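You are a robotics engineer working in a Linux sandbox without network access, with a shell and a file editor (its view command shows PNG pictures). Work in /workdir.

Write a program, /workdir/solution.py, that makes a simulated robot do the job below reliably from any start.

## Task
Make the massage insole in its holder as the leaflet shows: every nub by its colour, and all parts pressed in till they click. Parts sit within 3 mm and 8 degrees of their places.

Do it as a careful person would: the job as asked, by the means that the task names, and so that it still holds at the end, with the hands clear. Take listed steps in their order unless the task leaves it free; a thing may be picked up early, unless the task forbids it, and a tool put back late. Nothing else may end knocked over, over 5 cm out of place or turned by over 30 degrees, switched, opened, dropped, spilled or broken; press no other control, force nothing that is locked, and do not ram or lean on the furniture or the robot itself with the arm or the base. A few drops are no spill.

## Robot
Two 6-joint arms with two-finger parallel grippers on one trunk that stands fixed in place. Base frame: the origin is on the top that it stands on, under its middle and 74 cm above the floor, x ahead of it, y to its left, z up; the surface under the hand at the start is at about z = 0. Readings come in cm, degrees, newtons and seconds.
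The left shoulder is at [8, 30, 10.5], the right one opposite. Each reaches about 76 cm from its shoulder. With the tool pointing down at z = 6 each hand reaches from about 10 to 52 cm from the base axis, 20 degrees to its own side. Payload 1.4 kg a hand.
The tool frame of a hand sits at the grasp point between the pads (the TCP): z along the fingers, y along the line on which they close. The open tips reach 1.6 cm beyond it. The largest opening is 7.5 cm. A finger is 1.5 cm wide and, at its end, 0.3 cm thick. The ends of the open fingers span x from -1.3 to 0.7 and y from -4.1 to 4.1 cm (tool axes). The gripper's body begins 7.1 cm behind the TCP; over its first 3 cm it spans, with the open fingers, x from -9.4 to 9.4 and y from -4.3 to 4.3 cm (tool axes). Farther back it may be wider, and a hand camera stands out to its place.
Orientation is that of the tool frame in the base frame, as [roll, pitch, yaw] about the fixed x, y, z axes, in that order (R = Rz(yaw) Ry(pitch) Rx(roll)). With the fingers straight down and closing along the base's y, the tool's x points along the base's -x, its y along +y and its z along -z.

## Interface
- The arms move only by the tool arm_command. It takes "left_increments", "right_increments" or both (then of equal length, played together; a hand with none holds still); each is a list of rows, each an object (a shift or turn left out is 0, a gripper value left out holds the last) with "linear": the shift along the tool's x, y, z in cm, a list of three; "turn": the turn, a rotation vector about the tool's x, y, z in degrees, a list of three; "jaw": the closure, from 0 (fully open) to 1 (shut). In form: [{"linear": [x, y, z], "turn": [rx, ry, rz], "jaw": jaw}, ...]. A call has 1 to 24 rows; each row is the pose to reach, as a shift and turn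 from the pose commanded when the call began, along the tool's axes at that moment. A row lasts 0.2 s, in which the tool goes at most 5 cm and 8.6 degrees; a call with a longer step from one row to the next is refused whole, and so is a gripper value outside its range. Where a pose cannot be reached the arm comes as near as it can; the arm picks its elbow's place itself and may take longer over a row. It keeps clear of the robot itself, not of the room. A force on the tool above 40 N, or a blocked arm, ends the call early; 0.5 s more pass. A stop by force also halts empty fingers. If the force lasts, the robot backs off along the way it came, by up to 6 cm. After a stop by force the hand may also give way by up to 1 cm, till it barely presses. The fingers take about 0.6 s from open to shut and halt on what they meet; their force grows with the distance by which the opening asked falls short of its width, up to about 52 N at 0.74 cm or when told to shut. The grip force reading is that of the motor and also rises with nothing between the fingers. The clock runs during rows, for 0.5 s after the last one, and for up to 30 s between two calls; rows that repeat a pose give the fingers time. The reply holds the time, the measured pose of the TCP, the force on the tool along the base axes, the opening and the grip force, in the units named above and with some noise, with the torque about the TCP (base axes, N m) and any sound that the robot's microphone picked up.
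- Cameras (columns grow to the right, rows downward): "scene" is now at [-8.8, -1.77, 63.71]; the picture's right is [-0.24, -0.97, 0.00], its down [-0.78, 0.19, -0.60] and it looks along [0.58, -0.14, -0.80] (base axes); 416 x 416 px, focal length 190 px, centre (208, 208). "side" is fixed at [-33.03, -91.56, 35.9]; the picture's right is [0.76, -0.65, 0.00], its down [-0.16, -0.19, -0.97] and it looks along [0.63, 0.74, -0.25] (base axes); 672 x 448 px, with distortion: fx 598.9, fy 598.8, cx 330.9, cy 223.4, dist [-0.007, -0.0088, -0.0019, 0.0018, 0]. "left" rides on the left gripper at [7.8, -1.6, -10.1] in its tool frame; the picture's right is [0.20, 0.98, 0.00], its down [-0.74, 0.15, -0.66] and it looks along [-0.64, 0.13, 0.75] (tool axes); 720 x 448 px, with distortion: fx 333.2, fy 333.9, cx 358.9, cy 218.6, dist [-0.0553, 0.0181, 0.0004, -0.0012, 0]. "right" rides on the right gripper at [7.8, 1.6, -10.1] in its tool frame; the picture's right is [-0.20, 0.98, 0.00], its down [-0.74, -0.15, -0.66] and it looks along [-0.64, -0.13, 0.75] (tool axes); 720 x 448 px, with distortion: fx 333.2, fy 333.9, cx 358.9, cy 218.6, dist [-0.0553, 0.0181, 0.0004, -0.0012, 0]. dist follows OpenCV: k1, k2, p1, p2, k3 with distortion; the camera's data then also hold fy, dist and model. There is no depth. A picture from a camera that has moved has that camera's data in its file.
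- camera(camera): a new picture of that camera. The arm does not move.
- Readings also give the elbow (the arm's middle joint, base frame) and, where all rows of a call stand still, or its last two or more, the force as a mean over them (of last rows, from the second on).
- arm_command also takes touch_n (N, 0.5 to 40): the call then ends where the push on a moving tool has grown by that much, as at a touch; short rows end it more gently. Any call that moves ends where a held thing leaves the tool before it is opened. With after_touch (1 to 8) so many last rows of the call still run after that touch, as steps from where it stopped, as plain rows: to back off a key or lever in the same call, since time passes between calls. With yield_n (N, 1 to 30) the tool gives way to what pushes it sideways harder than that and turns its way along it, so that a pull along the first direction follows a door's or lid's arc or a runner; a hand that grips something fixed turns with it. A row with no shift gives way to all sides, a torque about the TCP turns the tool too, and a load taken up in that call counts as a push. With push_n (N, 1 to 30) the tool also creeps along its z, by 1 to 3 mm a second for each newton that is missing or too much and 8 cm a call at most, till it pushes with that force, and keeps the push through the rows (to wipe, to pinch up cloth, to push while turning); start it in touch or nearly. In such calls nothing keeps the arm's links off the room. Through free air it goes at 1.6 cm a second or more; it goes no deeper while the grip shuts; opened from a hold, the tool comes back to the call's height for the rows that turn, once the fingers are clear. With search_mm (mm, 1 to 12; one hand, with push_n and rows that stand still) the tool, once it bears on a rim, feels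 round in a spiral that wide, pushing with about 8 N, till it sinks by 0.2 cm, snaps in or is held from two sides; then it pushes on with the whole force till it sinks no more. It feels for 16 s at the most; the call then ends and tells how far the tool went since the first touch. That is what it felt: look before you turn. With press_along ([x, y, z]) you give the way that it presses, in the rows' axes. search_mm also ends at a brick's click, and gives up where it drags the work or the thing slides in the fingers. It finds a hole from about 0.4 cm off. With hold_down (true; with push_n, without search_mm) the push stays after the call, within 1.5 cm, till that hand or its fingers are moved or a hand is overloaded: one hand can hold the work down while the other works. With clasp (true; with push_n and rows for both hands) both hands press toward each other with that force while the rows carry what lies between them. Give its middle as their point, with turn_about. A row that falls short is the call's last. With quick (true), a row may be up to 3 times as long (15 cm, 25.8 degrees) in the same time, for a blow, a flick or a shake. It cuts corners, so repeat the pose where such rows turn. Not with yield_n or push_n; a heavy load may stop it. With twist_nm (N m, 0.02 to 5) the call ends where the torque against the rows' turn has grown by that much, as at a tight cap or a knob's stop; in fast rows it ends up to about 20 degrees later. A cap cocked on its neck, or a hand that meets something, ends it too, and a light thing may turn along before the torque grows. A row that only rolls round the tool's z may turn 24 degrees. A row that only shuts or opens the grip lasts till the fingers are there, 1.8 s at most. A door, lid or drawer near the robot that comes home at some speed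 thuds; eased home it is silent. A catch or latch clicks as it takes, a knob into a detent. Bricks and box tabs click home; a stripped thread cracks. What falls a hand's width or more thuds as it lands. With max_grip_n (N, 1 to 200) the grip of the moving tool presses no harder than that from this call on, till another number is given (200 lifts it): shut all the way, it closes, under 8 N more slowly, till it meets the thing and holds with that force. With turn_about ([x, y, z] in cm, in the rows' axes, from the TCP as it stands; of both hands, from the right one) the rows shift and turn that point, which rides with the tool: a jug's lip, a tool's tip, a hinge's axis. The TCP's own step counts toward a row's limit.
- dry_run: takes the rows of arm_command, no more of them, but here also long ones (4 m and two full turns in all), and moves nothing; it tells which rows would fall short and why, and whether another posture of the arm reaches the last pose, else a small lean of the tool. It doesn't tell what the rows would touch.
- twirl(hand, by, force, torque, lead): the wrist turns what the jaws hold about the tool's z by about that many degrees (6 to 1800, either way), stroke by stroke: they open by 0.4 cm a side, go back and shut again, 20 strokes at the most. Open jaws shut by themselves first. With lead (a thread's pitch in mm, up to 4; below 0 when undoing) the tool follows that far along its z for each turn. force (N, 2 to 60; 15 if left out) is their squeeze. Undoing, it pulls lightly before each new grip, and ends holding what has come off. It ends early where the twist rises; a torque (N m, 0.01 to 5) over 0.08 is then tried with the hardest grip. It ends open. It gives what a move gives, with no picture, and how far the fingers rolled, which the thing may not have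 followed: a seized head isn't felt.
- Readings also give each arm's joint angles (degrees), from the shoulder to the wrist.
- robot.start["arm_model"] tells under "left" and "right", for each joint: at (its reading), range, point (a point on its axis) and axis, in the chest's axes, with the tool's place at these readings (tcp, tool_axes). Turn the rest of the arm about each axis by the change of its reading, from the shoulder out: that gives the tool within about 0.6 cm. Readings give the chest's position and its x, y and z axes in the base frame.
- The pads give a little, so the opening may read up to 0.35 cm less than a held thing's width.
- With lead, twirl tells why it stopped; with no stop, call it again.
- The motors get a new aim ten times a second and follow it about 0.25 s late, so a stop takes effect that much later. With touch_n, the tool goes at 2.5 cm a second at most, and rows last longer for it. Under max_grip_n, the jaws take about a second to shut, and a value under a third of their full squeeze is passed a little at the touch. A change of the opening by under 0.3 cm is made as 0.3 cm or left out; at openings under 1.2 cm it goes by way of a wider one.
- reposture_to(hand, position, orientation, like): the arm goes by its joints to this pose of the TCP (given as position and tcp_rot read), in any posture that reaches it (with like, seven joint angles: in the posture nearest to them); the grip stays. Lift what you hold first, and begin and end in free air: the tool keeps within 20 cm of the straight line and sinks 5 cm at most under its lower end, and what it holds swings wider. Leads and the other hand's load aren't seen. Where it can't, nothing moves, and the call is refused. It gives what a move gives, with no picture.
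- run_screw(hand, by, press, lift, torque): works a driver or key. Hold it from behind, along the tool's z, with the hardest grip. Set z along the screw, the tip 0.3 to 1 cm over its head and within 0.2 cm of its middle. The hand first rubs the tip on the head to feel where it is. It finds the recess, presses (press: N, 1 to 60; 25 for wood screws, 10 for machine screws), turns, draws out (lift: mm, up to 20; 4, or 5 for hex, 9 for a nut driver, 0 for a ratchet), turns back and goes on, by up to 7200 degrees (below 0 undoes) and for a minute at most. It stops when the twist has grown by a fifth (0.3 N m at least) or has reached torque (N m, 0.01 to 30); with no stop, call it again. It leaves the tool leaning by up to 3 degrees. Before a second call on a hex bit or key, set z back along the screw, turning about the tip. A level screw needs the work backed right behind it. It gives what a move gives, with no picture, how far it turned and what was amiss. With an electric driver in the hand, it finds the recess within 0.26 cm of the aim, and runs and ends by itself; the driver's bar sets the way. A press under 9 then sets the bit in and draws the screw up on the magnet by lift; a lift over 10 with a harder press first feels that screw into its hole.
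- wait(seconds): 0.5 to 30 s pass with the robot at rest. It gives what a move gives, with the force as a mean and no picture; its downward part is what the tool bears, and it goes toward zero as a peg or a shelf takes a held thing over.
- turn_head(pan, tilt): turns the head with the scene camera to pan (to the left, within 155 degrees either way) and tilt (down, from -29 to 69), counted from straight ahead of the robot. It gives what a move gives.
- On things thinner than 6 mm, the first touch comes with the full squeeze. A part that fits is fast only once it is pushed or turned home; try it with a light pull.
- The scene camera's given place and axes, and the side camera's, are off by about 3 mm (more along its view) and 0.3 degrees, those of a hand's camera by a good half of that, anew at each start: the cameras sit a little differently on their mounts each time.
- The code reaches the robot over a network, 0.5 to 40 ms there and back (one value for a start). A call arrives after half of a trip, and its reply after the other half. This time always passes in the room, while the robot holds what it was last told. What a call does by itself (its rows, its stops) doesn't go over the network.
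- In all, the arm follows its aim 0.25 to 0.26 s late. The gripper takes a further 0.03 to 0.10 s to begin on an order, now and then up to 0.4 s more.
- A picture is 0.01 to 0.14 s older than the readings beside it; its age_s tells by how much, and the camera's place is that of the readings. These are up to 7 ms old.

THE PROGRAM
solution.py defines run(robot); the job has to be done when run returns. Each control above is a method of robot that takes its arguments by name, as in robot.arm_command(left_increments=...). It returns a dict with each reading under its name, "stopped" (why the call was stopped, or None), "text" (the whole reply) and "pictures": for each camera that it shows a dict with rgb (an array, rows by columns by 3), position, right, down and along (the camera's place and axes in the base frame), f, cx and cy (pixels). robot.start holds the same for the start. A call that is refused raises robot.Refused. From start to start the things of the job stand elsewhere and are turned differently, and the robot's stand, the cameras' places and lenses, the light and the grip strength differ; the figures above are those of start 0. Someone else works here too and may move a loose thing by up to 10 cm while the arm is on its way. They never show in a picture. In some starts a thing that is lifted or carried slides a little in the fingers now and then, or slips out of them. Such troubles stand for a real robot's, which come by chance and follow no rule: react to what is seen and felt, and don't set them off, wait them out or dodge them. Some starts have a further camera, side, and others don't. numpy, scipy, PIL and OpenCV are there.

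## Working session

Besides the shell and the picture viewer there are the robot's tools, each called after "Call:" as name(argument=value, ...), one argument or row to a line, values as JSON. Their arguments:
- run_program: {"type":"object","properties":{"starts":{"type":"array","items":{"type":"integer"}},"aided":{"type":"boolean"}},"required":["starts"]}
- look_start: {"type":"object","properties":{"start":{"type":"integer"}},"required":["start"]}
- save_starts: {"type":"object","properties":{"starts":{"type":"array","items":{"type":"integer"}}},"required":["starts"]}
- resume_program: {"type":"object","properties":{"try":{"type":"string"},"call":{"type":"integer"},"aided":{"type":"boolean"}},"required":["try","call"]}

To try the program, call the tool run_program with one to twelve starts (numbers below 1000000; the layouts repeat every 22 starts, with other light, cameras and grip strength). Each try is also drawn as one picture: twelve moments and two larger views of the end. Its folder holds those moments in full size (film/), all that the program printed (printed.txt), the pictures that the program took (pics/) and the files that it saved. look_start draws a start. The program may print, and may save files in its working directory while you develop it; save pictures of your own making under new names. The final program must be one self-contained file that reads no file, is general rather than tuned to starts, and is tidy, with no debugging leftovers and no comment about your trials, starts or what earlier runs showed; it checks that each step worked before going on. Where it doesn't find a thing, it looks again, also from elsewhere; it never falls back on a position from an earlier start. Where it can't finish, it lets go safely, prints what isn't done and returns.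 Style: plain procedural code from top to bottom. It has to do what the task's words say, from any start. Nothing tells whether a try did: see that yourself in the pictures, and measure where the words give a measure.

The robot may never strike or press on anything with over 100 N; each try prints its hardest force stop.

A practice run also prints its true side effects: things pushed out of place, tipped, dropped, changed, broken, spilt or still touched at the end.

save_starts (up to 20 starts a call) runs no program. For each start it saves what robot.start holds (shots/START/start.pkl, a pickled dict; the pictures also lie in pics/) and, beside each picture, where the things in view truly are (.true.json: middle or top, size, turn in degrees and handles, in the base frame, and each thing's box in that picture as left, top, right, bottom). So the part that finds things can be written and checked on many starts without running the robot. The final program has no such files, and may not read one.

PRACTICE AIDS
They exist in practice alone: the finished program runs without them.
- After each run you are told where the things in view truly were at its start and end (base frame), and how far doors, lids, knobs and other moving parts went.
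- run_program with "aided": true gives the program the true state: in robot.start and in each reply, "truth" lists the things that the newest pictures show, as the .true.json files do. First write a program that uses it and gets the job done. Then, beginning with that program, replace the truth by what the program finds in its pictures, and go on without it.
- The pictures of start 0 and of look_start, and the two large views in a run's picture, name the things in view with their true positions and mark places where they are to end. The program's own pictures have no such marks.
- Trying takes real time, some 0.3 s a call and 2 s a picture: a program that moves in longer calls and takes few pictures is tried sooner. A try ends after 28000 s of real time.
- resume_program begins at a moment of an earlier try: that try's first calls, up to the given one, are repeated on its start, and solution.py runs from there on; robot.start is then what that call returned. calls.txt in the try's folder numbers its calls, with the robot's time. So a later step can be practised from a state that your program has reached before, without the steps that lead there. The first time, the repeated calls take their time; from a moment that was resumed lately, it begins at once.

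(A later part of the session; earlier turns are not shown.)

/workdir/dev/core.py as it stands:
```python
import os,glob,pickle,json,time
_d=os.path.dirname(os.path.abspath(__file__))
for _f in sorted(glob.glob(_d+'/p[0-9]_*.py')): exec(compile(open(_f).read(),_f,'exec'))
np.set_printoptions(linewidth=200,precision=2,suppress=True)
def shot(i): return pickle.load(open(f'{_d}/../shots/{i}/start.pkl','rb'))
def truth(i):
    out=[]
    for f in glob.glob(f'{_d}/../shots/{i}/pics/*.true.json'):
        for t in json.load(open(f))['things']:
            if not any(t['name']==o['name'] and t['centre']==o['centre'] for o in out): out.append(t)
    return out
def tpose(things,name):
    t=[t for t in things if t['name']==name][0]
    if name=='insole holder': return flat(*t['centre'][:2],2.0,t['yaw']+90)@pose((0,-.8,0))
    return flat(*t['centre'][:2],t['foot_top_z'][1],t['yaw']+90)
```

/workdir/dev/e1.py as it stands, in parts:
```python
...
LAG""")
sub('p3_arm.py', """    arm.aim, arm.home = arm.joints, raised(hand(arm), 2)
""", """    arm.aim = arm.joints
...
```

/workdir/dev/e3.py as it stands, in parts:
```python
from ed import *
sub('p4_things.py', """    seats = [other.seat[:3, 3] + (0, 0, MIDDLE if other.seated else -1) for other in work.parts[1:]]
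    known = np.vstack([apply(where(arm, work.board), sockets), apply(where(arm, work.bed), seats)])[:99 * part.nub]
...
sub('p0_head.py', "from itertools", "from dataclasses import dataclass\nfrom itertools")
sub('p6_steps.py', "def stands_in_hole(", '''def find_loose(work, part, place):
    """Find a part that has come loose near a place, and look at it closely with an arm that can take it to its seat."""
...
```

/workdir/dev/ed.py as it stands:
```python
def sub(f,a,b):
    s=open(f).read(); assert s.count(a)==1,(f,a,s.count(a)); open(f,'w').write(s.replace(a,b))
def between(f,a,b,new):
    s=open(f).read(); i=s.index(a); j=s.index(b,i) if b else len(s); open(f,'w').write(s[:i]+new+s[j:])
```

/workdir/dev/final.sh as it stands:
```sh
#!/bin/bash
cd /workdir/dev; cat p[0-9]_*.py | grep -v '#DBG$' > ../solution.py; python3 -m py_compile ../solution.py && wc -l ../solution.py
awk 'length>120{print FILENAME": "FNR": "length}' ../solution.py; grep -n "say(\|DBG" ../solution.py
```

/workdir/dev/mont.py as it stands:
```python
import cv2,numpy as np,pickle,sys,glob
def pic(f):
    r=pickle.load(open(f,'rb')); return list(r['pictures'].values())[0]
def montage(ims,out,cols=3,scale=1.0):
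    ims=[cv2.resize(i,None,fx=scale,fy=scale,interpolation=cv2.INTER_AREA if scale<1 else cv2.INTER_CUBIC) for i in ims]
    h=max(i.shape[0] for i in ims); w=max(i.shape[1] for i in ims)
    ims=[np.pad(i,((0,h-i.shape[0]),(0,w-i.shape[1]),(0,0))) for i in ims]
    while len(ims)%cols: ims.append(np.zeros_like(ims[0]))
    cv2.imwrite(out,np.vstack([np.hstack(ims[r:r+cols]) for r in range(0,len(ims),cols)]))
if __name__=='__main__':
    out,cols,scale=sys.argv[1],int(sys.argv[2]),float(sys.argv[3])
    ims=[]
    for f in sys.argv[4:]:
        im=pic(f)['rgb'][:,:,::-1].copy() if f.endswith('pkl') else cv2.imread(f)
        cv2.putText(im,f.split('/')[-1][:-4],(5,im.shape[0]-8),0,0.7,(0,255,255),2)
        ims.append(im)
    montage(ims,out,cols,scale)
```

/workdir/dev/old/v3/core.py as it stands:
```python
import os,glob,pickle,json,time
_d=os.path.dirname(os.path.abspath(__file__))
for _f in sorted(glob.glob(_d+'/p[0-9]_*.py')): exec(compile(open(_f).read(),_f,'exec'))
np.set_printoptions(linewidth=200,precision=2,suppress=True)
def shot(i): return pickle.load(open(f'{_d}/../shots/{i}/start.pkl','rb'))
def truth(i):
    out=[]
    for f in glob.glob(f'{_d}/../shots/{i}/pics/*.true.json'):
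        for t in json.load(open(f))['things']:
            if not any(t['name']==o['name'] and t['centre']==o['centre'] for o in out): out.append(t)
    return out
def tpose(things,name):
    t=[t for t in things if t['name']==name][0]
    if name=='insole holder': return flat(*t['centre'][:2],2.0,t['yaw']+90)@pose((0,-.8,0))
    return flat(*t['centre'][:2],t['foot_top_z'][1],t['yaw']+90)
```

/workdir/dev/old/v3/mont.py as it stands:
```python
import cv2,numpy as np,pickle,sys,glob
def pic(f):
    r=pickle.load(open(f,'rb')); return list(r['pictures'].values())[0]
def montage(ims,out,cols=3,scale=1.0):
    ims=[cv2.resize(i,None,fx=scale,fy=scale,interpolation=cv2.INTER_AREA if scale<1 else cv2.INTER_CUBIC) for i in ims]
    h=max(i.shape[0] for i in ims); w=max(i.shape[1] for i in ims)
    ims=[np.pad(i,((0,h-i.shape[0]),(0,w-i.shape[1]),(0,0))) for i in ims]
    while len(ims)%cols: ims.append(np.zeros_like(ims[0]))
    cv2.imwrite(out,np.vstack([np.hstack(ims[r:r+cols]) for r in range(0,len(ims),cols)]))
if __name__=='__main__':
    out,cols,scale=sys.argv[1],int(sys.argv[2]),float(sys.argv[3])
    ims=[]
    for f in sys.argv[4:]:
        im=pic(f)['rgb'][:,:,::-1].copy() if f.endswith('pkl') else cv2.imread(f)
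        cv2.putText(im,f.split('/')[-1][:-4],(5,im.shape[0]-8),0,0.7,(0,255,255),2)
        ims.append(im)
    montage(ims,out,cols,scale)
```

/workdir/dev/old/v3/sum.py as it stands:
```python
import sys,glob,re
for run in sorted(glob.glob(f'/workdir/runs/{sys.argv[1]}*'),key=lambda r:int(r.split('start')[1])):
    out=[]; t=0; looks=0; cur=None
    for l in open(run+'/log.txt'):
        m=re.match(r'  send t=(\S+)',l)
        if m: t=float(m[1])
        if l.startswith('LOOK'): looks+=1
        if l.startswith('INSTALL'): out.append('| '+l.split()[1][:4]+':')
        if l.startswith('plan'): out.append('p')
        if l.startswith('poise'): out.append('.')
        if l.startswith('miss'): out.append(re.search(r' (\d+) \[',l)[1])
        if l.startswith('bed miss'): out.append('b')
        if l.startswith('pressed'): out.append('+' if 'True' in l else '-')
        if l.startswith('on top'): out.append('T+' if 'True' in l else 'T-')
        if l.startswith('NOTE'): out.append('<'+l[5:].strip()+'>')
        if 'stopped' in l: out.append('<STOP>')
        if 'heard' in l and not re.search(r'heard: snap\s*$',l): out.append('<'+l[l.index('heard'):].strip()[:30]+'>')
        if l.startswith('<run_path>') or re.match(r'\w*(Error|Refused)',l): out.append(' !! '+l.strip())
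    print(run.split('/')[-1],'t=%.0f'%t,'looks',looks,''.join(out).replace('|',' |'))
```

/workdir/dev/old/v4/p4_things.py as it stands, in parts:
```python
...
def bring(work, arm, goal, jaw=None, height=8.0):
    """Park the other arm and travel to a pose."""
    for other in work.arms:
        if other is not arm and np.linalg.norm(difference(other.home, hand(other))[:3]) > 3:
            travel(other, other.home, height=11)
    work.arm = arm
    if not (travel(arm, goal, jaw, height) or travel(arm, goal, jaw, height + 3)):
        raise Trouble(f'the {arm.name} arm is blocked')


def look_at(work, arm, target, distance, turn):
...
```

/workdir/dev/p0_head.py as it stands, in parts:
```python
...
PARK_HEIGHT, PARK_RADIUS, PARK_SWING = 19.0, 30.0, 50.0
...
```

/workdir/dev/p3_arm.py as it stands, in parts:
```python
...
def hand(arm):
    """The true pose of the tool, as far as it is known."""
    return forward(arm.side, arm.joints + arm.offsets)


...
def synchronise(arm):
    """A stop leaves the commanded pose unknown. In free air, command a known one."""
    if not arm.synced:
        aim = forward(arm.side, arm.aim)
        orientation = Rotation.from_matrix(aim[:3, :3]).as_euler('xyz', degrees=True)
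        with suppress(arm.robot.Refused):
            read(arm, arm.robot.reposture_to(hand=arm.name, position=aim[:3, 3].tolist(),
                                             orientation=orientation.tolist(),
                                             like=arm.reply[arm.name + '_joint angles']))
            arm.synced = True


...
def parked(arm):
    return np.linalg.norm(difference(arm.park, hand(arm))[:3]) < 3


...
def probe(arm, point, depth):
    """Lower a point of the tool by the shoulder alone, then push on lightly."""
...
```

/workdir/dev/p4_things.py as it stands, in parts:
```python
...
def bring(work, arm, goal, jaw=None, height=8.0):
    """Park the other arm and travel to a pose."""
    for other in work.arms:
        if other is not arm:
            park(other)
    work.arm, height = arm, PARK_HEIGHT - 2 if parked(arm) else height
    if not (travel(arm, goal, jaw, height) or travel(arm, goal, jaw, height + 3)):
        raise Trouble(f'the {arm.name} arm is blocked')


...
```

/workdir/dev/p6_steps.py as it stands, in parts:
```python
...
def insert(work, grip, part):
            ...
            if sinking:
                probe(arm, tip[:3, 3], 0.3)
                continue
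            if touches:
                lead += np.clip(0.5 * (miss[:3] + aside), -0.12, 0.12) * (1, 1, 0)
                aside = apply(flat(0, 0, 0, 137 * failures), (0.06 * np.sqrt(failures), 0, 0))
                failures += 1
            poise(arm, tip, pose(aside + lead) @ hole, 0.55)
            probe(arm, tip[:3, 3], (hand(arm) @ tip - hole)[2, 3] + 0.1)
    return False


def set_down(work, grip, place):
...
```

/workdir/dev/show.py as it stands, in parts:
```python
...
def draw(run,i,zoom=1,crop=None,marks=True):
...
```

```bash
cd /workdir/dev; python3 - <<'E'
from ed import *
sub('p3_arm.py','''    """A stop leaves the commanded pose unknown. In free air, command a known one."""''',
 '''    """A stop of either arm leaves the commanded poses unknown. In free air, command a known one."""''')
sub('p4_things.py','''    work.arm, height = arm, PARK_HEIGHT - 2 if parked(arm) else height
''','''    work.arm = arm
    if parked(arm):
        arm.synced, height = False, PARK_HEIGHT - 2
        synchronise(arm)
''')
sub('p6_steps.py','''            probe(arm, tip[:3, 3], (hand(arm) @ tip - hole)[2, 3] + 0.1)
    return False
''','''            probe(arm, tip[:3, 3], (hand(arm) @ tip - hole)[2, 3] + 0.1)
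        arm.synced = False
    return False
''')
E
diff old/v8/p6_steps.py p6_steps.py; diff old/v8/p4_things.py p4_things.py; sed -n 66,100p p6_steps.py; grep -h -c "^miss.* 0 \[" ../runs/025_*/log.txt | tr '\n' ' '
```

```text
95a96
>         arm.synced = False
81c81,84
<     work.arm, height = arm, PARK_HEIGHT - 2 if parked(arm) else height
---
>     work.arm = arm
>     if parked(arm):
>         arm.synced, height = False, PARK_HEIGHT - 2
>         synchronise(arm)

def insert(work, grip, part):
    """Set a held part's stem into its hole, by light touches that are each checked in a picture."""
    arm, bed, failures = grip.arm, work.bed, 0
    for _ in range(3):
        joints = inverse(arm.side, where(arm, bed) @ grip.seat @ np.linalg.inv(grip.held))
        joints[1] += 2.3 / jacobian(arm.side, joints)[2, 1]
        bring(work, arm, forward(arm.side, joints))
        aside, lead, sinking = np.zeros(3), np.zeros(3), False
        for touches in range(7):
            if not sight(work, arm, bed, look_in_hand(work, grip, part)):
                locate(work, arm, bed)
                break
            tip, hole = grip.held @ pose((0, 0, -STEM)), where(arm, bed) @ grip.seat
            miss = difference(hole, hand(arm) @ tip)
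            say('miss', part.name, touches, miss, 'in tool', miss[:3] @ hand(arm)[:3, :3], 'held', grip.held[:3, 3])  #DBG
            if miss[2] > 0.4 and np.hypot(*miss[:2]) < 0.45:
                return True
            if np.hypot(*wrist_step(arm, tip, hole)[1:3]) > 3 or touches == 6:
                break
            sinking = miss[2] > 0.2 and not sinking
            if sinking:
                probe(arm, tip[:3, 3], 0.3)
                continue
            if touches:
                lead += np.clip(0.5 * (miss[:3] + aside), -0.12, 0.12) * (1, 1, 0)
                aside = apply(flat(0, 0, 0, 137 * failures), (0.06 * np.sqrt(failures), 0, 0))
                failures += 1
            poise(arm, tip, pose(aside + lead) @ hole, 0.55)
            probe(arm, tip[:3, 3], (hand(arm) @ tip - hole)[2, 3] + 0.1)
        arm.synced = False
    return False


def set_down(work, grip, place):
13 12 12 12 12 12 12 12 12 12 12 12 
```

```bash
cd /workdir/dev; python3 sum.py 030 | sed 's/<lost in hand>/h/g; s/<slid[^>]*>/~/g; s/<moved[^>]*>/M/g; s/<lost at[^>]*>/L/g; s/\.//g' | grep "start1 \|start19 " | cut -c1-900; for s in 1 19; do echo == $s; cat ../runs/030_start$s/printed.txt; grep -n "^scan\|staged\|^plan\|^held" ../runs/030_start$s/log.txt | cut -c1-260 | sed 's/\[[^]]*\] \[/[/' | cut -c1-150| head -40; done
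```

```text
030_start1 t=1334 looks 240 pppbbbbb[054 014 025] | blac:ppp01+ | heel:pp<staged transit>LSSp~01-T-T-SSph0h1h2h3h4h5h6h0h1h2h3h4h5h6h0h1h2h3h4h5h6SSph0h1h2h3h4h5h6h0h1h2h3h4h5h6h0h1h2h3h4h5h6SSph0h1h2h3h4h5h6h0h1h2h3h4h5h6h0h1h2h3h4h5h6SSp012345601234560123456SSph0h1h2h3h4h5h6h0h1h2h3h4h5h6h0h1h2h3h4h5h6SSph0h1h2h3h4h5h6h0h1h2h3h4~5~6h0~1~2~3~4~5~6SSph0h1h2h3h4h5h6h0h1h2h3h4h5h6h0h1h2h3h4h5h6SS<stopped the heel cushion does not click in><STOP>
030_start19 t=1744 looks 278 ppph~bbb[007 025 024] | blac:pp01+ | heel:pp<staged transit>LSSp01+ | arch:ppp<staged transit>LSSSSSph0h1h2h3h4h5h6h0h1h2h3h4h5h6h0h1h2h3h4h5h6SSp012345601234560123456SSp012345601234560123456SSp012345601234560123456SSp012345601234560123456SSp012345601234560123456SSp012345601234560123456SSp012345601234560123456SS<stopped the arch support does not click in><STOP>
== 1
Stopped: the heel cushion does not click in. Not done: heel cushion, arch support, black nub, black nub, black nub, blue nub, blue nub, blue nub, yellow nub, yellow nub, yellow nub, last check
12:plan footbed upright left score 13.8 tilt 0 joints [ 41.3   19.37 101.95  58.69  90.    27.9 ]
17:plan footbed upright left score 13.8 tilt 0 joints [ 44.79  17.28 104.76  57.96  90.    28.51]
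22:plan footbed upright left score 13.0 tilt 0 joints [ 44.79  17.28 104.76  57.96  90.    28.51]
37:held [-4.51  0.41  1.06] wanted [-4.51  0.34  1.02]
103:plan black nub upright right score 13.6 tilt 0 joints [65.31 48.2  54.42 77.38 90.   -4.61]
109:plan black nub upright right score 13.6 tilt 0 joints [63.45 48.3  54.23 77.46 90.   -7.16]
114:plan black nub upright right score 14.0 tilt 0 joints [63.45 48.3  54.23 77.46 90.   -7.16]
125:held [ 0.01 -0.    1.94] wanted [ 0.1  -0.    1.82]
150:plan heel cushion upright left score 13.7 tilt 0 joints [ 48.8   10.71 111.16  58.13  90.    31.17]
156:plan heel cushion upright left score 13.6 tilt 0 joints [ 50.76  11.73 109.92  58.35  90.    18.13]
165:held [0.03 0.1  1.82] wanted [0.1  0.   1.82]
168:NOTE staged transit
179:scan heel cushion [26.74 15.81  2.03] slant 51 heading -90
191:scan heel cushion [26.58 16.17  2.07] slant 52 heading -89
192:plan heel cushion upright left score 6.8 tilt 52 joints [ 61.06   8.77 113.47  57.77  90.   -30.03]
199:held [-0.03  0.04  1.72] wanted [ 0.1  -0.    1.82]
264:scan heel cushion [20.62  8.72  3.74] slant 8 heading 115
273:scan heel cushion [20.22  9.03  3.79] slant 28 heading -37
274:plan heel cushion upright left score 12.9 tilt 28 joints [ 52.32   8.6  113.67  57.74  90.    19.85]
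282:held [ 0.12 -0.01  1.66] wanted [0.1  0.   1.82]
566:scan heel cushion [20.52  8.94  3.78] slant 8 heading 116
575:scan heel cushion [20.18  9.18  3.88] slant 28 heading -33
576:plan heel cushion upright left score 13.8 tilt 28 joints [ 52.13   8.42 113.87  57.71  90.    19.22]
582:held [-0.07 -0.01  1.71] wanted [0.1  0.   1.82]
852:scan heel cushion [20.84  8.47  3.73] slant 8 heading 116
861:scan heel cushion [20.47  8.73  3.84] slant 30 heading -39
862:plan heel cushion upright left score 12.4 tilt 30 joints [ 52.27   8.47 113.82  57.72  90.    19.69]
870:held [0.07 0.16 1.64] wanted [0.1  0.   1.82]
1158:scan heel cushion [20.92  8.91  3.76] slant 8 heading 116
1167:scan heel cushion [20.71  9.05  3.99] slant 8 heading 125
1168:plan heel cushion upright left score 14.1 tilt 0 joints [ 54.05   8.9  113.31  57.79  90.     5.67]
1174:held [-0.09 -0.03  1.69] wanted [0.1  0.   1.82]
1385:scan heel cushion [20.75  9.27  3.77] slant 8 heading 121
1394:scan heel cushion [20.4   9.49  3.91] slant 30 heading -38
1395:plan heel cushion upright left score 13.1 tilt 30 joints [ 51.8    8.13 114.2   57.66  90.    18.54]
1401:held [ 0.1  -0.1   1.75] wanted [0.1  0.   1.82]
1663:scan heel cushion [21.31  8.87  3.78] slant 8 heading 115
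1672:scan heel cushion [21.    9.13  3.88] slant 29 heading -42
1673:plan heel cushion upright left score 12.5 tilt 29 joints [ 54.11   8.95 113.26  57.8   90.     5.58]
1681:held [ 0.12 -0.05  1.82] wanted [0.1  0.   1.82]
== 19
Stopped: the arch support does not click in. Not done: arch support, black nub, black nub, black nub, blue nub, blue nub, blue nub, yellow nub, yellow nub, yellow nub, last check
12:plan footbed upright right score 13.4 tilt 0 joints [ 19.02   2.39 122.47  55.14  90.    26.42]
17:plan footbed upright right score 13.4 tilt 0 joints [ 19.41   0.52 124.38  55.09  90.    25.86]
22:plan footbed upright right score 13.4 tilt 0 joints [ 19.41   0.52 124.38  55.09  90.    25.86]
39:held [-4.61  0.3   0.99] wanted [-4.51  0.34  1.02]
78:plan black nub upright right score 14.0 tilt 0 joints [ 24.2   -1.63 124.58  57.05  90.     6.1 ]
83:plan black nub upright right score 14.0 tilt 0 joints [ 24.2   -1.63 124.58  57.05  90.     6.1 ]
96:held [ 0.1  -0.1   1.84] wanted [ 0.1  -0.    1.82]
125:plan heel cushion upright right score 10.6 tilt 27 joints [  18.51  -14.87  135.19   68.17   64.27 -108.97]
130:plan heel cushion upright right score 10.6 tilt 21 joints [ 24.55 -24.16 140.39  56.64  70.19 -69.75]
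141:held [ 0.22 -0.13  1.62] wanted [ 0.42 -0.    1.92]
144:NOTE staged transit
155:scan heel cushion [28.02 -5.99  1.13] slant 24 heading -155
167:scan heel cushion [28.26 -6.42  1.28] slant 25 heading -155
168:plan heel cushion upright right score 11.1 tilt 22 joints [ 28.68 -10.93 132.21  55.76  90.49   9.41]
174:held [ 0.11 -0.    1.8 ] wanted [ 0.14 -0.    1.85]
204:plan arch support upright left score 10.8 tilt 30 joints [ 64.5   50.67  51.82  49.2   79.64 -18.46]
212:plan arch support upright left score 10.8 tilt 30 joints [ 64.19  51.47  50.39  49.64  80.2  -17.41]
216:plan arch support upright left score 10.8 tilt 30 joints [ 64.19  51.47  50.39  49.64  80.2  -17.41]
225:held [0.26 0.1  1.88] wanted [0.55 0.   1.9 ]
228:NOTE staged transit
239:scan arch support [36.2  -8.12  1.14] slant 23 heading -94
248:scan arch support [36.85 -8.6   1.1 ] slant 6 heading 64
257:scan arch support [36.21 -8.36  1.24] slant 0 heading -28
264:scan arch support [32.03 -2.69  4.49] slant 28 heading 82
276:scan arch support [35.82 -8.74  1.28] slant 1 heading -147
277:plan arch support upright left score 10.5 tilt 33 joints [ 64.65  47.99  57.61  43.6   77.54 -19.89]
286:held [ 0.58 -0.02  1.85] wanted [ 0.59 -0.    1.88]
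530:scan arch support [ 27.96 -21.67   3.86] slant 2 heading -65
547:scan arch support [ 28.09 -21.48   4.28] slant 7 heading -171
548:plan arch support upright right score 13.9 tilt 0 joints [ 18.39   5.06 117.67  57.27  90.    14.37]
554:held [ 0.07 -0.02  1.75] wanted [0.1  0.   1.82]
793:scan arch support [ 28.43 -21.35   4.13] slant 5 heading -168
804:scan arch support [ 28.29 -21.47   4.24] slant 4 heading -155
805:plan arch support upright right score 13.9 tilt 0 joints [ 18.23   4.93 117.81  57.26  90.    14.76]
811:held [ 0.13 -0.02  1.62] wanted [0.1  0.   1.82]
1078:scan arch support [ 28.3  -21.41   4.01] slant 3 heading -174
1089:scan arch support [ 28.17 -21.52   4.21] slant 3 heading 174
1090:plan arch support upright right score 13.9 tilt 0 joints [ 18.23   5.09 117.64  57.28  90.    14.82]
1096:held [ 0.17 -0.03  1.71] wanted [0.1  0.   1.82]
1355:scan arch support [ 28.15 -21.5    4.22] slant 5 heading -161
```

```bash
cd /workdir/dev; awk 'NR>=168 && NR<=275' ../runs/030_start1/log.txt | grep "LOOK\|^miss\|pressed\|on top\|heard\|slid" | cut -c1-170; awk 'NR>=228 && NR<=300' ../runs/030_start19/log.txt | grep LOOK | tr '\n' ' '
```

```text
LOOK 21 left
LOOK 22 left
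LOOK 23 left
LOOK 24 left
LOOK 25 left
LOOK 26 left
LOOK 27 left
LOOK 28 left
NOTE slid True [-0.3   0.03  0.51  0.17  0.72 -0.63]
miss heel cushion 0 [-0.59  1.11 -1.05  3.44  2.28 -0.86] in tool [ 1.16 -0.68  0.95] held [-0.33  0.03  2.23]
LOOK 29 left
miss heel cushion 1 [ 0.09 -0.1   0.43 -1.05 -0.46  0.65] in tool [-0.1   0.09 -0.43] held [-0.26  0.03  2.12]
pressed heel cushion False
LOOK 30 left
on top 22 False
LOOK 31 left
on top 27 False
LOOK 32 left
LOOK 33 left
LOOK 34 left
LOOK 35 left
LOOK 36 left
LOOK 37 left
LOOK 31 left LOOK 32 left LOOK 33 left LOOK 34 left LOOK 35 left LOOK 36 left LOOK 37 left LOOK 38 left LOOK 39 left LOOK 40 left LOOK 41 left LOOK 42 left LOOK 43 left LOOK 44 left LOOK 45 left LOOK 46 left LOOK 47 left 
```

```bash
cd /workdir/dev; python3 show.py 030_start19 4 1.6 240,40,480,220 43n 44n 45n 46n 47n 48n 49n 50n; cp ../tmp/a.png ../tmp/b.png; python3 - <<'E'
from show import *
run='/workdir/runs/030_start1'
a=[draw(run,i,1.6,(240,40,480,220),False) for i in (24,25,26,27,28,29,35,37)]
run='/workdir/runs/030_start19'
a+=[draw(run,i,1.6,(240,40,480,220),False) for i in (43,44,45,46,47,48,49,50)]
montage(a,'/workdir/tmp/a.png',4)
E
```

```text
(no output)
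```

View /workdir/tmp/a.png

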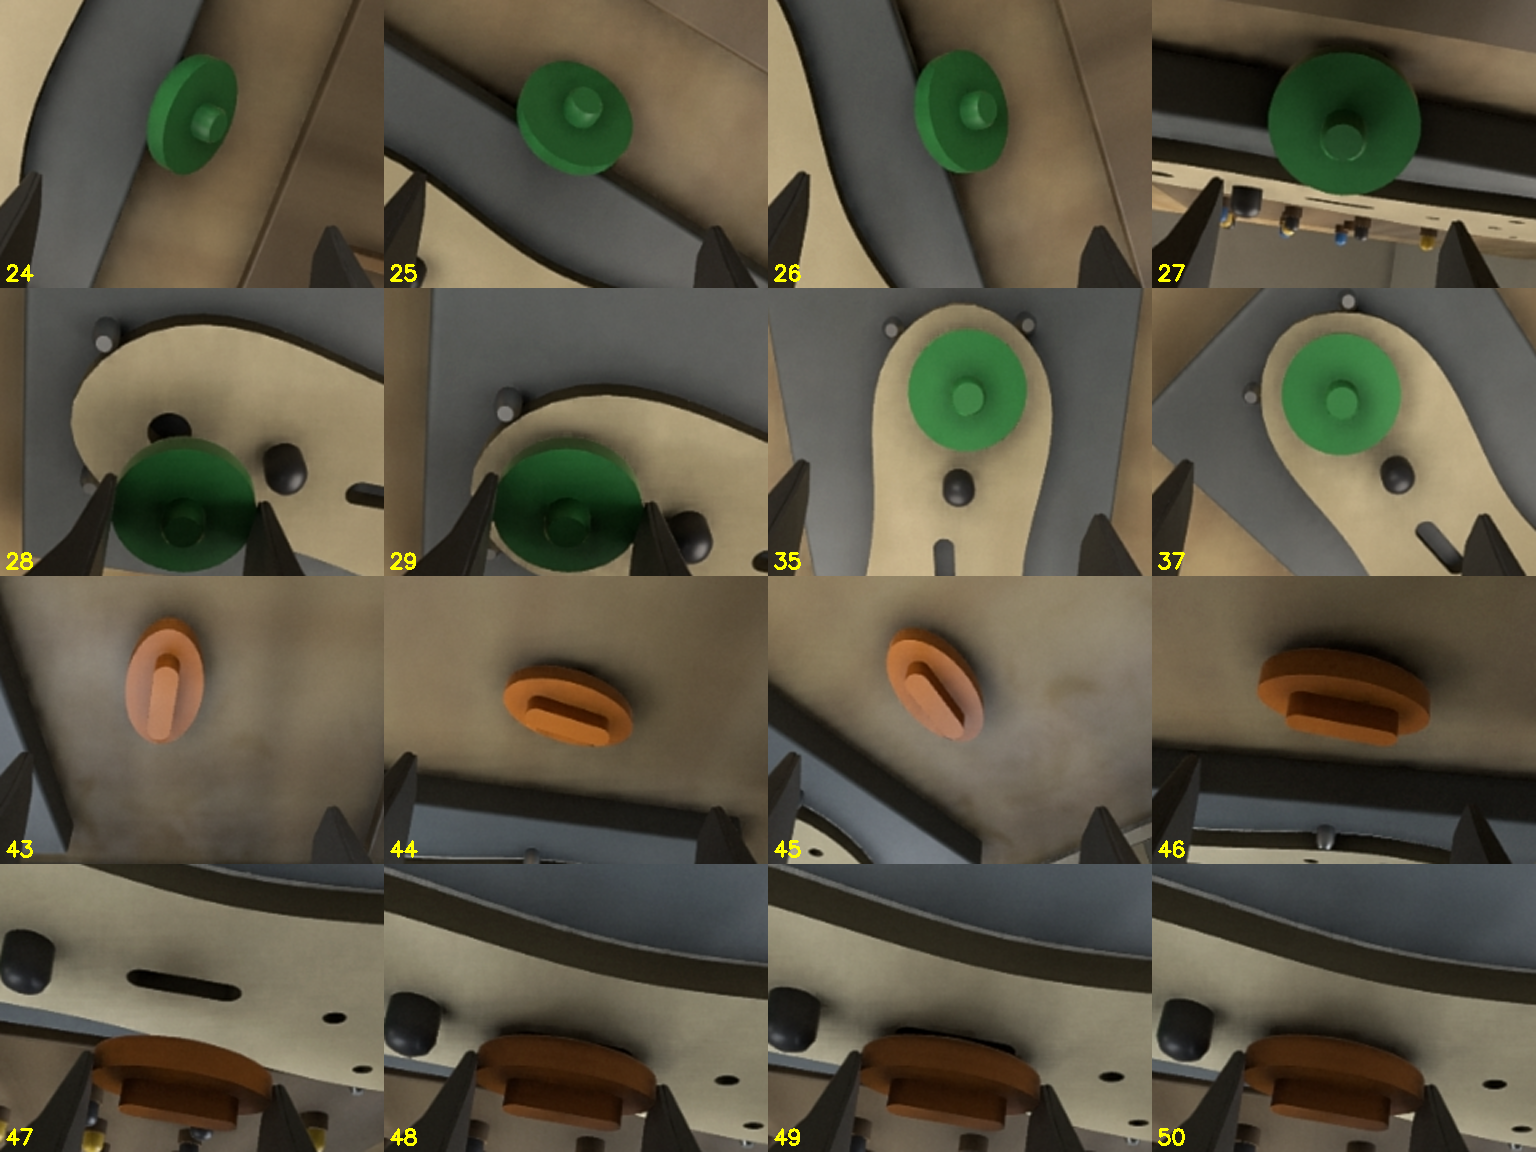

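```bash
cd /workdir/dev; ./final.sh; diff old/solution_031.py ../solution.py
```

```text
1444 ../solution.py
641c641
<     """A stop leaves the commanded pose unknown. In free air, command a known one."""
---
>     """A stop of either arm leaves the commanded poses unknown. In free air, command a known one."""
875c875,878
<     work.arm, height = arm, PARK_HEIGHT - 2 if parked(arm) else height
---
>     work.arm = arm
>     if parked(arm):
>         arm.synced, height = False, PARK_HEIGHT - 2
>         synchronise(arm)
1221a1225
>         arm.synced = False
```

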